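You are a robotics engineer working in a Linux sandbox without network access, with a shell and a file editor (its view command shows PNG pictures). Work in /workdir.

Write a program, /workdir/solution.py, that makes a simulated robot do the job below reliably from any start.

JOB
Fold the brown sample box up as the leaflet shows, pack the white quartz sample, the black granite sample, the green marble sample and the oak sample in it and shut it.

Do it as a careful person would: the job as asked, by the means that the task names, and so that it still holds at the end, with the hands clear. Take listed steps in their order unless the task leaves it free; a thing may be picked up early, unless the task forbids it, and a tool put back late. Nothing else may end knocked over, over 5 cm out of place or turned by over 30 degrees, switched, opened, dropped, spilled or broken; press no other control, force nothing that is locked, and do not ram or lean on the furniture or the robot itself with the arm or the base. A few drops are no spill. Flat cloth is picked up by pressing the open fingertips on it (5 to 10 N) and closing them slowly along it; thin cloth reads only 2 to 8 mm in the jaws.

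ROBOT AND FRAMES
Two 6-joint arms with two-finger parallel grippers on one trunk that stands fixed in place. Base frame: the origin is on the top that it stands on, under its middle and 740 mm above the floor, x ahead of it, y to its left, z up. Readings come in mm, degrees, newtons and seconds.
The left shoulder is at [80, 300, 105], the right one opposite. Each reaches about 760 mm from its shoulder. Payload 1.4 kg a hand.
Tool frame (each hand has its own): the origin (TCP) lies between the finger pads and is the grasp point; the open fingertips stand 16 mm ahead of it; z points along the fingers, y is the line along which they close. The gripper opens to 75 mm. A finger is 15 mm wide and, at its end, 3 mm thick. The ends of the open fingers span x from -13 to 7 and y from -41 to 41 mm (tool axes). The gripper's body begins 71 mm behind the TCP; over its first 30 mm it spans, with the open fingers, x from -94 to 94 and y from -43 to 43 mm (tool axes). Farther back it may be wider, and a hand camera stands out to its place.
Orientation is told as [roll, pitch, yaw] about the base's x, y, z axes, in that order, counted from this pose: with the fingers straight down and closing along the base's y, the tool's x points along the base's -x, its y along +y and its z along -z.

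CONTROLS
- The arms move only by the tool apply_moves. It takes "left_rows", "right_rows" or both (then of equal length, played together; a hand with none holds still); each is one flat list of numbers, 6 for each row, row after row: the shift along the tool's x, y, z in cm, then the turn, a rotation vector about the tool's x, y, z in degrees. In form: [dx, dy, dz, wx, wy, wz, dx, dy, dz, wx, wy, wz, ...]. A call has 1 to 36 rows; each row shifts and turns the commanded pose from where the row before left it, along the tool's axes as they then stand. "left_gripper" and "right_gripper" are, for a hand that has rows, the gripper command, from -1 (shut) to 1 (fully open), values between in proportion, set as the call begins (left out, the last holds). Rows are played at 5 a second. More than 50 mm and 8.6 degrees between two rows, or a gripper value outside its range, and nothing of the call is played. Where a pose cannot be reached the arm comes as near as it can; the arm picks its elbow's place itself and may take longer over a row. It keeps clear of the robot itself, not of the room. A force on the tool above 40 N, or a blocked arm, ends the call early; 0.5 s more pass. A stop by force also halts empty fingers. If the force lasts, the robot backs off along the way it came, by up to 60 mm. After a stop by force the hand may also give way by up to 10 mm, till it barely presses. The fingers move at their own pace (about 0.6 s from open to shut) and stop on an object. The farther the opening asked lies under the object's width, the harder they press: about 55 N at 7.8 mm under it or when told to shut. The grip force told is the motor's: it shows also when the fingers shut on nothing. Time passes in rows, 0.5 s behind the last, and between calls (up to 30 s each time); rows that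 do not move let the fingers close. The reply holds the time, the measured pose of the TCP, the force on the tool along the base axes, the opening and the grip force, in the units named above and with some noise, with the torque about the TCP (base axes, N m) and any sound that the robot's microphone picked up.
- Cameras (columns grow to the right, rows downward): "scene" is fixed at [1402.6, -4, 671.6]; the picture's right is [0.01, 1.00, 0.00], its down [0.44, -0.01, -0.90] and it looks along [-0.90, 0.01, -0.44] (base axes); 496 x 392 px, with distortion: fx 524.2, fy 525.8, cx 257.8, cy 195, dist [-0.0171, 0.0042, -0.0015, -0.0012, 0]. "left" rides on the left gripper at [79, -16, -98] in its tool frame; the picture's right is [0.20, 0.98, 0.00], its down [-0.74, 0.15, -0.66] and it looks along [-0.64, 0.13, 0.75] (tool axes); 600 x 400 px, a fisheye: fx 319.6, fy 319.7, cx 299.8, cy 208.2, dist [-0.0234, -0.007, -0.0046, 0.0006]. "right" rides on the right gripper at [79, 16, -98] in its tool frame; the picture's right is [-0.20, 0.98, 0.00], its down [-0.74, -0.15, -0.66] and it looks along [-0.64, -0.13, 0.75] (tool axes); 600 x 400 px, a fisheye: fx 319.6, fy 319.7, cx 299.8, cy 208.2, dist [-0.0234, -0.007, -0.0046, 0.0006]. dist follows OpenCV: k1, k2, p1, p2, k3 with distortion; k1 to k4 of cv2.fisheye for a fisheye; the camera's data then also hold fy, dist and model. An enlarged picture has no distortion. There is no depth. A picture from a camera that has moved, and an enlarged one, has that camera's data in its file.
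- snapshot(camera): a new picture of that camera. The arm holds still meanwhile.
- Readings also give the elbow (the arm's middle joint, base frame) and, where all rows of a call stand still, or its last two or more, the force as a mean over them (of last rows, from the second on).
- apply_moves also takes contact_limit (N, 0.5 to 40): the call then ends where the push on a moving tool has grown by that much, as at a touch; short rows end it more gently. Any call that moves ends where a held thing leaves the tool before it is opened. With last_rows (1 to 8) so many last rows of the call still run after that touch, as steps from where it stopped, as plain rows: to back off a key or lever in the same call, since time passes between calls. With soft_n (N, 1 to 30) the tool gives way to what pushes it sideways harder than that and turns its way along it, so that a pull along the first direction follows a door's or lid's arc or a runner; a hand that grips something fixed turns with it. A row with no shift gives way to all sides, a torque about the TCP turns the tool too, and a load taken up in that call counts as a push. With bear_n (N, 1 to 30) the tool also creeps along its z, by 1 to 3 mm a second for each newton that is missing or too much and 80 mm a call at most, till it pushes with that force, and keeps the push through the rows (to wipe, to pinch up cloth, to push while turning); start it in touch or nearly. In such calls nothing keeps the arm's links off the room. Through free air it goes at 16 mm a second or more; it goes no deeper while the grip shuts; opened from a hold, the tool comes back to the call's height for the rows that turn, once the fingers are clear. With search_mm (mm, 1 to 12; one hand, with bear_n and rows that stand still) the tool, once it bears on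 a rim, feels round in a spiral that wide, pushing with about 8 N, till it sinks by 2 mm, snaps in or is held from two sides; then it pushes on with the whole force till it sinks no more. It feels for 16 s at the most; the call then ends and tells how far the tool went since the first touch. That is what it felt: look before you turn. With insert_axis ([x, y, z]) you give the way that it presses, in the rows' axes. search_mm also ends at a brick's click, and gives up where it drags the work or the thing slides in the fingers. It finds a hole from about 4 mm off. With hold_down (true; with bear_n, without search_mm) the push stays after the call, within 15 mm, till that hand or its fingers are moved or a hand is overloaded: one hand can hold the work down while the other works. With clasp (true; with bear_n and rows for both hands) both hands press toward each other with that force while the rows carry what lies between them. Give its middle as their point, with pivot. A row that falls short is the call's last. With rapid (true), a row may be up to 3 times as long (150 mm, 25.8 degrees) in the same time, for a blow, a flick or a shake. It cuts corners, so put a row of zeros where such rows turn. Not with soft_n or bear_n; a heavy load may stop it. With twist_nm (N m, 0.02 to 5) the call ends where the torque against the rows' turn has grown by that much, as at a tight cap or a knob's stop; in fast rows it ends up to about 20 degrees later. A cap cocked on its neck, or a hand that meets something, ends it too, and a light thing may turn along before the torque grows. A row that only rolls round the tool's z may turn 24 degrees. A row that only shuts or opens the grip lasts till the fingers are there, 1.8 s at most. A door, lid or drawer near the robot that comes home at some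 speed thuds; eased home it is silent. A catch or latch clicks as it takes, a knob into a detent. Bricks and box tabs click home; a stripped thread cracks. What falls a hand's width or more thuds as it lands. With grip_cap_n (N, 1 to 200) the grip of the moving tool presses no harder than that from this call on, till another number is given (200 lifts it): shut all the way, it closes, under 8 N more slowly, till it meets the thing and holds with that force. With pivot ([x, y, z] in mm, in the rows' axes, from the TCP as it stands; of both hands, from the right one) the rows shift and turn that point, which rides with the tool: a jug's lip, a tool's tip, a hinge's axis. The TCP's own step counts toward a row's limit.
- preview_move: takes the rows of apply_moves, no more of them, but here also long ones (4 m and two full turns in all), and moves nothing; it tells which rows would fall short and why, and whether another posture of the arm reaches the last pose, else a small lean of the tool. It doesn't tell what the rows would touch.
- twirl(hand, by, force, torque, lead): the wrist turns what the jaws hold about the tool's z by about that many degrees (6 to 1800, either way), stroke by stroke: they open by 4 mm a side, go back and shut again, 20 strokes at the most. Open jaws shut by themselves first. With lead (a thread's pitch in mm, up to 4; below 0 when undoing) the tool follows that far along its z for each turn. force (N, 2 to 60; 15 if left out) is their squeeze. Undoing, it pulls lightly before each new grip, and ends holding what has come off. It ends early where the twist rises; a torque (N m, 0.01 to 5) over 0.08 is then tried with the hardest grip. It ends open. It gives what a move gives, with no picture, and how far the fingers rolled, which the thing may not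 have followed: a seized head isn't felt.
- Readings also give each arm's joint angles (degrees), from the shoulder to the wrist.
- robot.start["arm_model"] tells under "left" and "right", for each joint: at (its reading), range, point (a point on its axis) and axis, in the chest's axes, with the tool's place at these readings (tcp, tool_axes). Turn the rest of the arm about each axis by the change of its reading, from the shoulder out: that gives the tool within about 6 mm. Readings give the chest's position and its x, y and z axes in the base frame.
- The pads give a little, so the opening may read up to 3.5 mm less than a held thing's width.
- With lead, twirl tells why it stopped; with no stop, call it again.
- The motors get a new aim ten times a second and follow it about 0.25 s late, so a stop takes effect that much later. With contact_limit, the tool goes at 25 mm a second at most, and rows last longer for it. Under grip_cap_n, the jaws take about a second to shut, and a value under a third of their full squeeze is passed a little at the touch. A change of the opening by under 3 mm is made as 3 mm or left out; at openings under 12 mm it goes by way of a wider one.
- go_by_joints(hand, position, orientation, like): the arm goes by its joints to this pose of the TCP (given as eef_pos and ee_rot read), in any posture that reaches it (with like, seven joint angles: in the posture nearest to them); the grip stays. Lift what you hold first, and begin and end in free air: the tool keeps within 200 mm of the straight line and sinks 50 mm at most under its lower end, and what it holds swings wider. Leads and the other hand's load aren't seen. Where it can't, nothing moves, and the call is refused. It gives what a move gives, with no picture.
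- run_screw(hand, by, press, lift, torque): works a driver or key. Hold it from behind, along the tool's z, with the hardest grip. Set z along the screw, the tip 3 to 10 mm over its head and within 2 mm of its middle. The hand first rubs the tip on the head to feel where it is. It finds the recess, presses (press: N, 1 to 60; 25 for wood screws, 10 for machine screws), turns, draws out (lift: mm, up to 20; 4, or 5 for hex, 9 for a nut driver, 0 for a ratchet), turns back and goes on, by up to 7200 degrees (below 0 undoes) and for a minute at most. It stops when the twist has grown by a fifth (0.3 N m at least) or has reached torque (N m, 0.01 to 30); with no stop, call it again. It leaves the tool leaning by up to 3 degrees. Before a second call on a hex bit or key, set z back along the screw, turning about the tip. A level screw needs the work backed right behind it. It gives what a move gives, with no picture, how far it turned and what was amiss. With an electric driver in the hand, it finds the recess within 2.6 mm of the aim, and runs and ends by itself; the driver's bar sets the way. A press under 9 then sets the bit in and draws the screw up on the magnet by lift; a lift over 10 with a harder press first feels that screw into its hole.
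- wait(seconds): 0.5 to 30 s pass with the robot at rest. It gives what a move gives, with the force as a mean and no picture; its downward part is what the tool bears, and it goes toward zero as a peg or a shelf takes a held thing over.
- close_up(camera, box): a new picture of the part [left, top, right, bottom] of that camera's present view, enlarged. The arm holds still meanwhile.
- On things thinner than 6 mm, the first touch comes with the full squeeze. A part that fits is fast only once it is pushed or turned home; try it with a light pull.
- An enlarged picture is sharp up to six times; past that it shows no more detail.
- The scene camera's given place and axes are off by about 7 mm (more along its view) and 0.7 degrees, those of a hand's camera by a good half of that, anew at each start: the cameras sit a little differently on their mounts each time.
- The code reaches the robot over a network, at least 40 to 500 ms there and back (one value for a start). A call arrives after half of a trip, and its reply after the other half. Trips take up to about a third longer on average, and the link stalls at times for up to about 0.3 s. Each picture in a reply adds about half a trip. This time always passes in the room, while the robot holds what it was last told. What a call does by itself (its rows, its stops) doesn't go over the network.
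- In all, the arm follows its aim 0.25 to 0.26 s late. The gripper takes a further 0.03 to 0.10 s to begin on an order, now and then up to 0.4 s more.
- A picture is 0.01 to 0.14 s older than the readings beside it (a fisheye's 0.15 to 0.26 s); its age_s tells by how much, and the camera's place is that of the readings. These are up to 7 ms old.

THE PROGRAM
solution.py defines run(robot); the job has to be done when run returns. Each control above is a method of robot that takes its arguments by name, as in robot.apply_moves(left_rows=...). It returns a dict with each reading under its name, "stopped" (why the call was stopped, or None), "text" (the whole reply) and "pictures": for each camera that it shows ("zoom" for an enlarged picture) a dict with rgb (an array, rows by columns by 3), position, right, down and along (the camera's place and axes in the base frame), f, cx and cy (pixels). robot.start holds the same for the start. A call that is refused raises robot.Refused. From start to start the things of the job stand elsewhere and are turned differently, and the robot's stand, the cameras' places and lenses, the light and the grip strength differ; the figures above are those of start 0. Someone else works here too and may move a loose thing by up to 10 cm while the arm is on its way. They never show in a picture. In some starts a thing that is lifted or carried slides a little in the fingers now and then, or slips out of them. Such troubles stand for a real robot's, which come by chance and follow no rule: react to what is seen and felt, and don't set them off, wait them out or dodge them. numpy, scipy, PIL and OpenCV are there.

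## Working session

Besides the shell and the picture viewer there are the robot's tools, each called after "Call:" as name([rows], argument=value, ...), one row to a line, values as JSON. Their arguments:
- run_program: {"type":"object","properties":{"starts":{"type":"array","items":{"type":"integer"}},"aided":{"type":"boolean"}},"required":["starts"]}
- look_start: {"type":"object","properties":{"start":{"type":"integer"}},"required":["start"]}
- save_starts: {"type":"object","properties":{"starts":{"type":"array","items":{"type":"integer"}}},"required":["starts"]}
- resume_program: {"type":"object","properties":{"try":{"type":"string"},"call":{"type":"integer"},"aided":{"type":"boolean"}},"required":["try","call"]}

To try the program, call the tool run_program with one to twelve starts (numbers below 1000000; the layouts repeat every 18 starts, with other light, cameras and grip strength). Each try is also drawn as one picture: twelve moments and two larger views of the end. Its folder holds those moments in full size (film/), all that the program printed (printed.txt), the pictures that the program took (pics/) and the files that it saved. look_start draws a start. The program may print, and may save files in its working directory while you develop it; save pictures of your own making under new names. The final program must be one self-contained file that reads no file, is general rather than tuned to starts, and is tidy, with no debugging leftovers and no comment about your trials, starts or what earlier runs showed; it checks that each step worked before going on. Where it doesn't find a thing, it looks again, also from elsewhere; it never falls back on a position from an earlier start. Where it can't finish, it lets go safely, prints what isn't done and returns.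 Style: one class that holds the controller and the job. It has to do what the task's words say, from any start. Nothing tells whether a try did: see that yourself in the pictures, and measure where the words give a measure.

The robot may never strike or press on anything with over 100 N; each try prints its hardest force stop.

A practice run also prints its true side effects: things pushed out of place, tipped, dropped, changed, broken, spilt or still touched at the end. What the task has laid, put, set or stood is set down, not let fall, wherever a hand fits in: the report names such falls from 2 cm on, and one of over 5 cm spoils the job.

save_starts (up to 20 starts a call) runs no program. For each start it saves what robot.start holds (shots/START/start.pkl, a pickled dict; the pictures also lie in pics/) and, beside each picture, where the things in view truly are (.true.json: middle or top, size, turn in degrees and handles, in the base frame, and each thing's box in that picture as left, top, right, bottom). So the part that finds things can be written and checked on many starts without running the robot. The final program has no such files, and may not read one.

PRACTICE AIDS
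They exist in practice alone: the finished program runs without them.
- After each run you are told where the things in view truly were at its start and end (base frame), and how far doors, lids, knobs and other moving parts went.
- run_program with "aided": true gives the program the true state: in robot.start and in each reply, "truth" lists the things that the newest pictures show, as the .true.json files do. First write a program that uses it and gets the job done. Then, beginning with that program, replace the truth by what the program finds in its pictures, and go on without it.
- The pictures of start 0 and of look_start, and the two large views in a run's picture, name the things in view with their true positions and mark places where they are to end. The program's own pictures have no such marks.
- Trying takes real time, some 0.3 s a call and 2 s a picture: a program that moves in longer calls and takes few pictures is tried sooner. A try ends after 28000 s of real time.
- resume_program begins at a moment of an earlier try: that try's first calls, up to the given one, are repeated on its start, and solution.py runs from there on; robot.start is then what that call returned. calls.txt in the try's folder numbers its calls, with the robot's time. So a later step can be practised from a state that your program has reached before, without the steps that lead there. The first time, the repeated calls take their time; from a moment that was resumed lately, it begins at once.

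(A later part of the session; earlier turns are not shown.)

Call:
run_program(starts=[6], aided=true)

```text
start 6: the program ran to its end; ended at 118 s after 96 calls; force stops 0; side effects: none; picture: runs/022_start6/film.png
truly, at the start (base frame, mm): brown sample box middle [239.0, -90.0, 2.0], turned 73.0 degrees; white quartz sample middle [400.0, 159.0, 14.0], turned -176.0 degrees; brown sample box inside top [237.0, -89.0, 3.0], turned 73.0 degrees; black granite sample middle [308.0, 244.0, 14.0], turned -176.0 degrees; green marble sample middle [321.0, 148.0, 14.0], turned -168.0 degrees; oak sample middle [388.0, 254.0, 14.0], turned -175.0 degrees; blue sample tray middle [354.0, 201.0, 6.0], turned -172.0 degrees; brown sample box left front ear middle [307.0, -216.0, 2.0], turned to -0.0 degrees (shut 90.0, open 0.0); brown sample box inner wall middle [387.0, -135.0, 2.0], turned to -0.0 degrees (shut 90.0, open 0.0); brown sample box wall top middle [361.0, -127.0, 2.0], turned to -0.0 degrees (shut 90.0, open 0.0); brown sample box front wall middle [335.0, -119.0, 2.0], turned to -0.0 degrees (shut 90.0, open 0.0); brown sample box left side middle [209.0, -186.0, 2.0], turned to -0.0 degrees (shut 90.0, open 0.0); brown sample box right front ear middle [366.0, -24.0, 2.0], turned to -0.0 degrees (shut 90.0, open 0.0); brown sample box right side middle [268.0, 6.0, 2.0], turned to -0.0 degrees (shut 90.0, open 0.0); brown sample box left back ear middle [114.0, -157.0, 2.0], turned to 0.0 degrees (shut 90.0, open 0.0); brown sample box right back ear middle [172.0, 35.0, 2.0], turned to 0.0 degrees (shut 90.0, open 0.0)
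truly, at the end (base frame, mm): brown sample box middle [238.0, -90.0, 2.0], turned 73.0 degrees; white quartz sample middle [400.0, 159.0, 14.0], turned -176.0 degrees; brown sample box inside top [236.0, -89.0, 3.0], turned 73.0 degrees; black granite sample middle [308.0, 244.0, 14.0], turned -176.0 degrees; green marble sample middle [321.0, 148.0, 14.0], turned -168.0 degrees; oak sample middle [388.0, 254.0, 14.0], turned -175.0 degrees; brown sample box front wall middle [334.0, -120.0, 2.0], turned to 0.0 degrees (shut 90.0, open 0.0); brown sample box wall top middle [360.0, -128.0, 2.0], turned to -0.0 degrees (shut 90.0, open 0.0); brown sample box inner wall middle [386.0, -136.0, 2.0], turned to 0.1 degrees (shut 90.0, open 0.0); brown sample box left front ear middle [306.0, -216.0, 2.0], turned to 0.0 degrees (shut 90.0, open 0.0); brown sample box right front ear middle [365.0, -24.0, 2.0], turned to 0.0 degrees (shut 90.0, open 0.0); brown sample box left side middle [208.0, -186.0, 2.0], turned to -0.0 degrees (shut 90.0, open 0.0); brown sample box right side middle [268.0, 6.0, 2.0], turned to 0.0 degrees (shut 90.0, open 0.0); blue sample tray middle [354.0, 201.0, 6.0], turned -172.0 degrees; brown sample box back wall middle [141.0, -60.0, 2.0], turned to -0.0 degrees (shut 90.0, open 0.0); brown sample box left back ear middle [112.0, -156.0, 2.0], turned to 0.0 degrees (shut 90.0, open 0.0)
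truly, parts that move: brown sample box left front ear turns from 90 (shut) to 0 (open) degrees: -0 at the start, -0 to 0.2 on the way, 0 at the end; brown sample box inner wall turns from 90 (shut) to 0 (open) degrees: -0 at the start, -0 to 0.1 on the way, 0.1 at the end; brown sample box wall top turns from 90 (shut) to 0 (open) degrees: -0 at the start, -0 to -0 on the way, -0 at the end; brown sample box front wall turns from 90 (shut) to 0 (open) degrees: -0 at the start, -0 to -0 on the way, 0 at the end; brown sample box left side turns from 90 (shut) to 0 (open) degrees: -0 at the start, -0.1 to -0 on the way, -0 at the end; brown sample box right front ear turns from 90 (shut) to 0 (open) degrees: -0 at the start, -0 to -0 on the way, 0 at the end; brown sample box right side turns from 90 (shut) to 0 (open) degrees: -0 at the start, -0 to -0 on the way, 0 at the end; brown sample box left back ear turns from 90 (shut) to 0 (open) degrees: 0 at the start, 0 to 0 on the way, 0 at the end
ear 7.1:-0.2(2) 3.4:1.5(3) 1.5:1.7(3) 0.1:2.0(3) -0.4:1.4(3) -0.9:1.6(3) -2.8:1.6(3) -4.8:1.7(3) -8.2:1.6(3) -13.5:1.6(3) -23.6:1.3(3) [239.0, -90.0, 2.0]
side 7.7:0.2(2) 2.9:2.3(4) 0.5:2.5(4) 0.5:2.9(4) -0.5:2.7(4) -1.0:2.8(5) -2.7:2.5(4) -4.3:2.5(4) -8.0:2.6(4) -13.8:2.4(4) -24.5:2.4(4) [239.0, -90.0, 2.0]
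earend 5.5:-0.9(1) 3.1:-0.7(1) 1.6:-0.2(1) -0.7:0.0(2) -2.7:1.5(3) -5.1:1.4(3) -7.7:1.6(3) -12.5:1.7(3) -22.8:2.1(3) -42.5:2.2(3) [238.0, -90.0, 2.0]
front 6.7:-1.2(1) 3.0:-1.3(1) 1.8:-1.2(1) 0.9:-0.5(2) -0.9:-0.5(2) -3.5:-0.0(2) -5.6:-0.1(2) -12.6:-0.3(2) -22.5:0.1(2) -41.6:0.1(2) -67.5:0.5(2) [238.0, -90.0, 2.0]
```

```bash
cd /workdir; ls; ls dev; cat dev/arm.py
```

```text
__pycache__
dev
pics
runs
shots
solution.py
start0
arm.py
arm_009_start1.pkl
arm_009_start11.pkl
blank.py
cal.py
dims.py
e1.py
e10.py
e11.py
e12.py
e2.py
e3.py
e4.py
e5.py
e6.py
e7.py
e8.py
e9.py
fing.py
kin.py
lib.py
mk.sh
mosaic.py
res.sh
sheet.py
t_arm.py
t_arm2.py
t_fit.py
t_k.py
t_tip.py
t_tip2.py
top.py
util.py
vis.py
xp.py
import numpy as np, cv2, json, pickle, time
from collections import namedtuple
from scipy.spatial.transform import Rotation
Ro=Rotation
np.set_printoptions(precision=1,suppress=True,linewidth=200)
HANDS = ('left', 'right')
UP = np.array([0., 0., 1.])
DOWN = np.diag([-1., 1., -1.])
SHOULDER_Y = {'left': 300., 'right': -300.}
LOW = np.array([-148., -88., 2., -88., -88., -118.])
HIGH = np.array([148., 118., 175., 88., 88., 118.])
STIFFNESS = np.array([80., 80., 80., 10., 10., 10.])
TIP = np.array([-3., 0., 16.])
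WRIST_TO_TIP = np.array([44., 0., 166.3]) + TIP
UPPER_ARM, FOREARM, FOREARM_BEND, WRIST_LINK = 264., 252.24, np.arctan2(60, 245), 74.
Aim = namedtuple('Aim', 'tip axes push', defaults=[np.zeros(3)])

def turn(axis, degrees):
    axis = np.asarray(axis, float)
    return cv2.Rodrigues(np.radians(degrees) * axis / np.linalg.norm(axis))[0]
def turn_of(axes):
    return np.degrees(Rotation.from_matrix(axes).as_rotvec())
def turn_by(vector):
    return cv2.Rodrigues(np.radians(np.asarray(vector, float)))[0]
def toward(azimuth):
    return np.array([np.cos(np.radians(azimuth)), np.sin(np.radians(azimuth)), 0.])
def tool(heading, lean=0., lean_to=0.):
    return turn(toward(lean_to + 90), lean) @ turn(UP, heading) @ DOWN
def cross(a, b):
    return np.array([a[1] * b[2] - a[2] * b[1], a[2] * b[0] - a[0] * b[2], a[0] * b[1] - a[1] * b[0]])
def chain(hand, joints):
    """Points on the six joint axes, these axes, the fingertips' middle and the tool's axes."""
    swing, q2, q3, q4, q5, q6 = np.radians(joints)
    out, side = toward(joints[0]), toward(joints[0] + 90)
    def along(angle):
        return np.sin(angle) * out + np.cos(angle) * UP
    pitch = q2 + q3 + q4
    foot = np.array([60., SHOULDER_Y[hand], 105.])
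    shoulder = foot + 20 * out
    elbow = shoulder + UPPER_ARM * along(q2)
    fore = elbow + FOREARM * along(q2 + q3 - FOREARM_BEND)
    wrist = fore + WRIST_LINK * along(pitch)
    z = np.cos(q5) * along(pitch) + np.sin(q5) * side
    x0 = along(pitch + np.pi / 2)
    x = np.cos(q6) * x0 + np.sin(q6) * cross(z, x0)
    axes = np.stack([x, cross(z, x), z], 1)
    return (np.array([foot, shoulder, elbow, fore, wrist, wrist]), np.array([UP, side, side, side, -x0, z]),
            wrist + axes @ WRIST_TO_TIP, axes)
def forward(hand, joints):
    return chain(hand, joints)[2:]
def inverse(hand, tip, axes):
    wrist = tip - axes @ WRIST_TO_TIP - [60, SHOULDER_Y[hand], 105]
    swing = np.degrees(np.arctan2(wrist[1], wrist[0]))
    out, side, z = toward(swing), toward(swing + 90), axes[:, 2]
    pitch = np.arctan2(z @ out, z[2]) % (2 * np.pi)
    far, high = wrist @ out - WRIST_LINK * np.sin(pitch) - 20, wrist[2] - WRIST_LINK * np.cos(pitch)
    cosine = (far ** 2 + high ** 2 - UPPER_ARM ** 2 - FOREARM ** 2) / (2 * UPPER_ARM * FOREARM)
    if abs(cosine) > 1:
        return None
    bend = np.arccos(cosine)
    q2 = np.arctan2(far, high) - np.arctan2(FOREARM * np.sin(bend), UPPER_ARM + FOREARM * np.cos(bend))
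    q3 = bend + FOREARM_BEND
    x0 = np.cos(pitch) * out - np.sin(pitch) * UP
    q6 = np.arctan2(cross(x0, axes[:, 0]) @ z, x0 @ axes[:, 0])
    return np.r_[swing, np.degrees([q2, q3, pitch - q2 - q3, np.arcsin(np.clip(z @ side, -1, 1)), q6])]
def levers(hand, joints):
    """Joint torques (N m) for each newton of push at the fingertips."""
    points, axes, tip, _ = chain(hand, joints)
    return np.cross(axes, tip - points) / 1000
def spare(joints):
    return -99. if joints is None else min((joints - LOW).min(), (HIGH - joints).min())

class Arm:
    def __init__(s, robot):
        s.robot = robot; s.ncall = -1; s.things = {}
        s.offset = {h: np.zeros(6) for h in HANDS}; s.mount = {h: np.zeros(3) for h in HANDS}
        s.note(robot.start)
        s.sent = {h: s.read(h) for h in HANDS}
        s.aim = {h: Aim(*s.pose(h)) for h in HANDS}
    def note(s, r):
        s.ncall += 1
        if 'left_eef_pos' in r: s.r = r
        t = r.get('truth')
        if t:
            for x in (t['things'] if isinstance(t, dict) else t): s.things[x['name'].replace('brown sample box', '').strip() or 'box'] = x
        if r.get('stopped'): print('STOPPED', r['stopped'])
        return r
    def read(s, h):
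        axes = Rotation.from_euler('xyz', s.r[h + '_ee_rot'], degrees=True).as_matrix() @ DOWN
        return np.array(s.r[h + '_eef_pos'], float) + axes @ TIP, axes
    def joints(s, h): return inverse(h, *s.read(h)) + s.offset[h]
    def pose(s, h): return forward(h, s.joints(h))
    def op(s, h): return s.r[h + '_opening']
    def sync(s):
        for h in HANDS:
            tip, axes = s.read(h); tip = tip + 10 * UP
            s.note(s.robot.go_by_joints(hand=h, position=(tip - axes @ TIP).tolist(), orientation=Rotation.from_matrix(axes @ DOWN).as_euler('xyz', degrees=True).tolist()))
            s.sent[h] = (tip, axes); s.aim[h] = Aim(*forward(h, inverse(h, tip, axes) + s.offset[h]))
    def command(s, h, aim):
        q = inverse(h, aim.tip, aim.axes)
        if q is None: raise RuntimeError(f'unreachable {h} {aim.tip}')
        q = q - s.offset[h] + np.degrees(levers(h, q) @ aim.push / STIFFNESS)
        if spare(q) < 0: print('LIMIT', h, q)
        return forward(h, np.clip(q, LOW, HIGH))
    def felt(s, h):
        q = inverse(h, *s.read(h)); torque = STIFFNESS * np.radians(inverse(h, *s.sent[h]) - q); w = np.array([1, 1, 1, 4, 4, 4.])
        return np.linalg.lstsq(levers(h, q) * w[:, None], torque * w, rcond=None)[0]
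    def move(s, left=None, right=None, mm=30, deg=7, newton=4, grip=None, hold=0, **kw):
        ways = {h: w if isinstance(w, list) else [w] for h, w in zip(HANDS, (left, right)) if w is not None}
        rows = {h: [] for h in ways}
        for k in range(max(map(len, ways.values()))):
            legs = {h: (s.aim[h], w[min(k, len(w) - 1)]) for h, w in ways.items()}
            n = max(max(np.linalg.norm(b.tip - a.tip) / mm, np.linalg.norm(turn_of(a.axes.T @ b.axes)) / deg, np.linalg.norm(b.push - a.push) / newton) for a, b in legs.values())
            n = max(1, int(np.ceil(n - 1e-6)))
            for h, (a, b) in legs.items():
                w = turn_of(a.axes.T @ b.axes)
                rows[h] += [s.command(h, Aim(a.tip + t * (b.tip - a.tip), a.axes @ turn_by(t * w), a.push + t * (b.push - a.push))) for t in np.arange(1, n + 1) / n]
                s.aim[h] = b
        return s.play({h: r + r[-1:] * hold for h, r in rows.items()}, grip, **kw)
    def play(s, poses, grip=None, **kw):
        rows = {h: [] for h in poses}
        for step in zip(*poses.values()):
            moves = {}
            for h, (tip, axes) in zip(poses, step):
                tip0, axes0 = s.sent[h]
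                moves[h] = (tip - axes @ TIP - tip0 + axes0 @ TIP, turn_of(axes0.T @ axes), axes0); s.sent[h] = (tip, axes)
            n = 1 + int(max(max(np.linalg.norm(d) / 49, np.linalg.norm(w) / 8.5) for d, w, _ in moves.values()))
            for h, (d, w, axes0) in moves.items():
                rows[h] += [np.r_[(axes0 @ turn_by(w * k / n)).T @ d / n / 10, w / n] for k in range(n)]
        for a in range(0, len(rows[h]), 36):
            args = {h + '_rows': np.round(np.ravel(r[a:a + 36]), 4).tolist() for h, r in rows.items()}
            args.update({h + '_gripper': float(w / 37.5 - 1) for h, w in (grip or {}).items()})
            r = s.note(s.robot.apply_moves(**args, **kw))
            if 'short' in r['text']: print([l for l in r['text'].split('\n') if 'short' in l])
            if r['stopped']:
                for h in poses: s.sent[h] = s.read(h); s.aim[h] = Aim(*s.pose(h))
                break
        return r
    def swing(s, left=None, right=None, **kw):
        ends = {h: e for h, e in zip(HANDS, (left, right)) if e is not None}
        q = {h: (inverse(h, *s.aim[h][:2]), inverse(h, *e[:2])) for h, e in ends.items()}
        n = 1 + int(max(max(abs(b - a).max() / 6, np.linalg.norm(ends[h].tip - s.aim[h].tip) / 40) for h, (a, b) in q.items()))
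        return s.move(**{h: [Aim(s.aim[h].tip + t * (ends[h].tip - s.aim[h].tip), forward(h, a + t * (b - a))[1]) for t in np.arange(1, n + 1) / n] for h, (a, b) in q.items()}, mm=45, deg=8.4, **kw)
    def grip(s, h, w, **kw): return s.move(**{h: s.aim[h]}, grip={h: w}, hold=2, **kw)
```

```bash
cd /workdir; cat dev/xp.py; cat dev/e12.py; cat dev/mk.sh; cat dev/res.sh; cat dev/e7.py
```

```text
STATE=None
class X(Arm):
    """exploration: known calibration, box pose from truth"""
    def __init__(s,robot):
        Arm.__init__(s,robot)
        s.offset={'left':np.array([-1.1,0.9,-0.9,0.3,2.5,0.2]),'right':np.array([-1.6,1.4,-1.0,1.9,0.3,-2.6])}
        if STATE:
            st=pickle.loads(bytes.fromhex(STATE)); s.__dict__.update(st); s.note(robot.start); s.ncall-=1
        else:
            s.scene={k:v for k,v in robot.start['pictures']['scene'].items() if k!='rgb'}; s.sync()
        s.boxframe()
    def boxframe(s):
        b=s.things['box']; s.B=turn(UP,b['yaw']); s.b=np.array(b['centre'][:2]+[0.]); s.yaw=b['yaw']
    def W(s,x,y,z): return s.b+s.B@[x,y,z]
    def mark(s,tag):
        print('MARK',tag,s.ncall)
        open(f'state_{s.ncall}.txt','w').write(pickle.dumps({'aim':{h:tuple(a) for h,a in s.aim.items()},**{k:getattr(s,k) for k in ('sent','things','scene','ncall')}}).hex())
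    def zoom(s,P,half=130):
        c=s.scene; d=np.asarray(P)-c['position']; z=d@c['along']; u=c['cx']+c['f']*(d@c['right'])/z; v=c['cy']+c['f']*(d@c['down'])/z; k=half*c['f']/z
        return s.note(s.robot.close_up(camera='scene',box=[float(max(0,u-k)),float(max(0,v-k*.79)),float(min(496,u+k)),float(min(392,v+k*.79))]))
    def snap(s,h): return s.note(s.robot.snapshot(camera=h))
    def rep(s,tag,*hands):
        b=s.things['box']
        ab=lambda k:''.join(w[0] for w in k.split()).upper() if k not in('lid','lid flap') else k[-4:].strip()
        snd=[l for l in s.r['text'].split('\n') if 'click' in l or 'thud' in l or 'sound' in l]
        f=lambda v:','.join(f'{x:.1f}' for x in v)
        print(f"{tag:7s}{s.r['time_s']:.0f}s",*[f"{h[0]} {f((s.pose(h)[0]-s.b)@s.B)} e{f((s.pose(h)[0]-s.aim[h].tip)@s.B)} F{f(s.felt(h)@s.B)} op{s.op(h):.0f} |" for h in hands],' '.join(f"{ab(k)}={v['now']:.0f}" for k,v in s.things.items() if 'now' in v and abs(v['now'])>1.5),'|',*[int(v) for v in b['centre']],int(b['yaw']),b['tilt'],*snd)
    def hinge(s,xy,out,head):
        """frame of a crease: point xy and outward azimuth out in box axes; the hand heads along out+head"""
        o=s.W(*xy,0); az=s.yaw+out; u=toward(az)
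        def pose(d,z,lean,fd=0,fz=0,along=0):
            return Aim(o+u*d+z*UP+toward(az+90)*along,tool(az+head,lean,az),u*fd+fz*UP)
        return pose
_init=X.__init__
def _i(s,robot):
    _init(s,robot); s.aim={h:Aim(*a) for h,a in s.aim.items()}
X.__init__=_i
cs=lambda a:(np.cos(np.radians(a)),np.sin(np.radians(a)))
def run(robot):
    d=X(robot); h='right'
    def trial(name,xy,out,head,ln,ds,w=75):
        d.boxframe(); F0=d.hinge(xy,out,head); u=toward(d.yaw+out)
        def F(dd,z,fd=0,fz=0):
            A=F0(dd,z,ln,fd,fz); y=A.axes[:,1]*np.sign(A.axes[:,1]@u); return Aim(A.tip-y*w/2,A.axes,A.push)
        def outer():
            p,R=d.pose(h); y=R[:,1]*np.sign(R[:,1]@u); q=p+y*d.op(h)/2-F0(0,0,0).tip; return q@u,q[2]
        d.swing(**{h:F(ds[0],30)},grip={h:w}); o=[]
        for k in ds:
            d.move(**{h:[F(k,9),F(k,9),F(k,4),F(k,1,0,-2.5)]},mm=10); o.append('%.1f:%.1f(%.0f)'%(*outer(),-d.felt(h)[2]))
            d.move(**{h:F(k,9)})
        d.move(**{h:F(k,30)})
        print(name,*o,d.things['box']['centre'])
    trial('ear',(-122.4,-95),180,90,6,(6,2,0,-1,-2,-3,-4,-6,-9,-15,-25))
    trial('side',(-124.3,-50),180,90,6,(6,2,0,-1,-2,-3,-4,-6,-9,-15,-25))
    trial('earend',(-95,-131.7),-90,90,6,(6,2,0,-2,-4,-6,-9,-15,-25,-45))
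    trial('front',(0,-175.5),-90,90,6,(6,2,0,-2,-4,-6,-9,-15,-25,-45,-70))
#!/bin/bash
cd /workdir/dev; cat "$@" > ../solution.py; python3 -m py_compile ../solution.py
#!/bin/bash
# res.sh RUN CALL files... : build with the saved state
cd /workdir/dev; run=$(ls -d ../runs/$1* | tail -1); n=$2; shift; shift
cat "$@" > ../solution.py; echo "STATE='$(cat $run/state_$n.txt)'" >> ../solution.py; python3 -m py_compile ../solution.py; basename $run
def run(robot):
    d=X(robot)
    for h,sx,head in (('right',-1,90),('left',1,-90)):
        d.boxframe()
        F=d.hinge((sx*76.5,0),90-90*sx,head)
        d.jmove(h,*F(-20,80,0,75))
        d.pinch_roll(h,F,48)
        d.boxframe(); F=d.hinge((sx*76.5,0),90-90*sx,head)
        P=d.W(sx*90,0,20); d.zoom(P,90)
        d.move(**{h:[F(70,60,0),F(60,2,-45,-60)]},grip={h:60}); d.rep(h,'beside')
        d.move(**{h:F(28,2,-45,-60)},mm=10); d.rep(h,'under'); d.zoom(P,90)
        arc=lambda th,r=15:F(r*np.cos(np.radians(th)),1.5+r*np.sin(np.radians(th)),th-90)
        d.move(**{h:[F(20,7,-45,-20)]},grip={h:20},hold=1); d.rep(h,'half')
        d.move(**{h:arc(45)},grip={h:0},hold=2,grip_cap_n=30); d.rep(h,'grip'); d.zoom(P,90)
        for th in (60,90,105,115):
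            p,R=arc(th); d.move(**{h:(p-[0,0,6],R)},deg=5); d.rep(h,f'arc{th}')
        d.zoom(P,90)
        p,R=arc(90); d.move(**{h:(p-[0,0,2],R)}); d.rep(h,'back')
        d.grip(h,40); d.rep(h,'open')
        d.move(**{h:[F(0,100,0),F(120,100,0)]}); d.rep(h,'away')
    d.mark('sides')
```

View /workdir/start0/pics/000_scene.png

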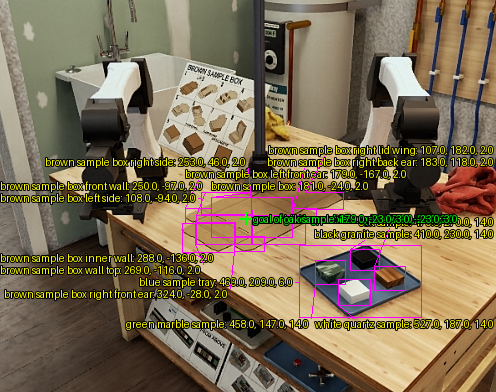

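```bash
cd /workdir; ls pics; ls runs; ls runs/022_start6 runs/022_start6/*; cat dev/lib.py | sed -n 1,200p
```

```text
all0.png
all1.png
blank.png
leaf.png
mosaic_raw.png
tmp.png
tmp2.png
002_start14
003_start13
003_start2
004_start1
005_start6
006_start6
007_start14
008_start1
009_start1
009_start11
010_start6
011_start6
012_start6
013_start6
014_start6
015_start6
016_start6
017_start6
018_start6
019_start6
020_start6
021_start6
022_start6
runs/022_start6/calls.txt
runs/022_start6/film.png
runs/022_start6/printed.txt
runs/022_start6/solution.py

runs/022_start6:
calls.txt
film
film.png
pics
printed.txt
solution.py

runs/022_start6/film:
00_0s.png
01_12s.png
02_23s.png
03_30s.png
04_42s.png
05_53s.png
06_65s.png
07_77s.png
08_89s.png
09_95s.png
10_107s.png
11_118s.png

runs/022_start6/pics:
000_left.json
000_left.png
000_right.json
000_right.png
000_scene.json
000_scene.png
import numpy as np, cv2, json, pickle, time
from scipy.spatial.transform import Rotation as Ro
np.set_printoptions(precision=1,suppress=True,linewidth=200)
DOWN=np.diag([-1.,1,-1])
def rot(axis,deg):
    if isinstance(axis,str): axis=np.eye(3)['xyz'.index(axis)]
    return Ro.from_rotvec(np.radians(deg)*np.asarray(axis,float)/np.linalg.norm(axis)).as_matrix()
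def from_rpy(e): return Ro.from_euler('xyz',e,degrees=True).as_matrix()@DOWN
def to_rpy(R): return Ro.from_matrix(R@DOWN).as_euler('xyz',degrees=True)
def rotvec(R): return np.degrees(Ro.from_matrix(R).as_rotvec())
SY={'left':300.,'right':-300.}
LO=np.array([-148,-88,2,-88,-88,-118.]); HI=np.array([148,118,175,88,88,118.])
def ik(hand,p,R):
    W=p-R@[44,0,166.3]-[60,SY[hand],0]
    th=np.arctan2(W[1],W[0]); er=np.array([np.cos(th),np.sin(th),0]); et=np.array([-er[1],er[0],0])
    z=R[:,2]; q5=np.arcsin(np.clip(z@et,-1,1)); ph=np.arctan2(z@er,z[2])%(2*np.pi)
    r=W@er-74*np.sin(ph)-20; h=W[2]-74*np.cos(ph)-105
    L1,L2=264.,252.24; D=np.hypot(r,h); c=(D*D-L1*L1-L2*L2)/(2*L1*L2)
    if abs(c)>1: return None
    e=np.arccos(c); q2=np.arctan2(r,h)-np.arctan2(L2*np.sin(e),L1+L2*np.cos(e)); q3=e+np.arctan2(60,245)
    x0=np.cos(ph)*er-np.sin(ph)*np.array([0,0,1.])
    q6=np.arctan2(np.cross(x0,R[:,0])@z,x0@R[:,0])
    return np.degrees([th,q2,q3,ph-q2-q3,q5,q6])
def margin(hand,p,R):
    q=ik(hand,p,R)
    return -99 if q is None else min((q-LO).min(),(HI-q).min())
def tool(heading,lean=0,lean_dir=0):
    """tool -x points to azimuth heading; the top of the hand leans by lean toward azimuth lean_dir"""
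    a=np.radians(lean_dir)
    return rot([-np.sin(a),np.cos(a),0],lean)@rot('z',heading)@DOWN
TIP=np.array([-3,0,16.])
class Dev:
    def __init__(s,robot):
        s.robot=robot; s.r=robot.start; s.cmd={}; s.n=0; s.things={}; s.log=[]
        s.note(robot.start)
        for h in SY: s.cmd[h]=s.pose(h)
    def note(s,r):
        if 'left_eef_pos' in r: s.r=r
        t=r.get('truth')
        if t:
            for x in (t['things'] if isinstance(t,dict) else t): s.things[x['name'].replace('brown sample box','').strip() or 'box']=x
        if r.get('stopped'): print('STOPPED',r['stopped'])
        return r
    def pose(s,h): return np.array(s.r[h+'_eef_pos'],float),from_rpy(s.r[h+'_ee_rot'])
    def go(s,h,p,R):
        r=s.note(s.robot.go_by_joints(hand=h,position=[float(v) for v in p],orientation=[float(v) for v in to_rpy(R)])); s.cmd[h]=(np.array(p,float),R); return r
    def steps(s,h,way,mm,deg):
        p,R=s.cmd[h]; out=[]
        for q,Q in way:
            q=np.asarray(q,float); w=rotvec(R.T@Q)
            n=max(1,int(np.ceil(max(np.linalg.norm(q-p)/mm,np.linalg.norm(w)/deg)-1e-6)))
            out+=[(p+(q-p)*k/n,R@Ro.from_rotvec(np.radians(w)*k/n).as_matrix()) for k in range(1,n+1)]
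            p,R=q,Q
        return out
    def move(s,left=None,right=None,mm=30,deg=7,grip=None,hold=0,**kw):
        ways={h:s.steps(h,w if isinstance(w,list) else [w],mm,deg) for h,w in (('left',left),('right',right)) if w is not None}
        n=max(len(w) for w in ways.values())+hold
        for h,w in ways.items():
            w+=[w[-1]]*(n-len(w))
            m=min(margin(h,*x) for x in w)
            if m<0: print('UNREACHABLE',h,m,[ik(h,*x) for x in w if margin(h,*x)<0][:1])
        for a in range(0,n,36):
            args={}
            for h,w in ways.items():
                p,R=s.cmd[h]; rows=[]
                for q,Q in w[a:a+36]:
                    rows+=list(R.T@(q-p)/10)+list(rotvec(R.T@Q)); p,R=q,Q
                args[h+'_rows']=[round(float(v),4) for v in rows]; s.cmd[h]=(p,R)
                if grip and h in grip: args[h+'_gripper']=float(grip[h]/37.5-1)
            r=s.note(s.robot.apply_moves(**args,**kw))
            if 'short' in r['text']: print([l for l in r['text'].split('\n') if 'short' in l])
            if r['stopped']:
                for h in ways: s.cmd[h]=s.pose(h)
                break
        return r
    def grip(s,h,w,**kw): return s.move(**{h:s.cmd[h]},grip={h:w},hold=2,**kw)
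    def tip(s,h,p,R,off=TIP,**kw): return s.move(**{h:(np.asarray(p,float)-R@off,R)},**kw)
    def state(s,h,tag=''):
        p,R=s.pose(h); c,C=s.cmd[h]
        print(tag,h[0],'t',s.r['time_s'],'p',p,'p-cmd',p-c,'rot-cmd',rotvec(R@C.T),'F',s.r[h+'_wrist_force'],'op',s.r[h+'_opening'])
    def boxframe(s):
        b=s.things['box']; s.B=rot('z',b['yaw']); s.b=np.array(b['centre'][:2]+[0.]); s.yaw=b['yaw']
    def W(s,x,y,z): return s.b+s.B@[x,y,z]
    def angles(s): print('   ang',{k:v['now'] for k,v in s.things.items() if 'now' in v and abs(v['now'])>0.5},'box',s.things['box']['centre'],s.things['box']['yaw'],s.things['box']['tilt'])
    def zoom(s,P,half=130):
        c=s.robot.start['pictures'].get('scene') or s.scene
        d=np.asarray(P)-c['position']; z=d@c['along']; u=c['cx']+c['f']*(d@c['right'])/z; v=c['cy']+c['f']*(d@c['down'])/z; k=half*c['f']/z
        return s.note(s.robot.close_up(camera='scene',box=[float(max(0,u-k)),float(max(0,v-k*.79)),float(min(496,u+k)),float(min(392,v+k*.79))]))
    def snap(s,h): return s.note(s.robot.snapshot(camera=h))
def fk(hand,q):
    th,q2,q3,q4,q5,q6=np.radians(q); er=np.array([np.cos(th),np.sin(th),0]); et=np.array([-er[1],er[0],0]); ez=np.array([0,0,1.])
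    u=lambda a:np.sin(a)*er+np.cos(a)*ez
    ph=q2+q3+q4
    W=np.array([60,SY[hand],105])+20*er+264*u(q2)+252.24*u(q2+q3-np.arctan2(60,245))+74*u(ph)
    z=np.cos(q5)*u(ph)+np.sin(q5)*et; x0=u(ph+np.pi/2); x=np.cos(q6)*x0+np.sin(q6)*np.cross(z,x0)
    R=np.stack([x,np.cross(z,x),z],1)
    return W+R@[44,0,166.3],R
```

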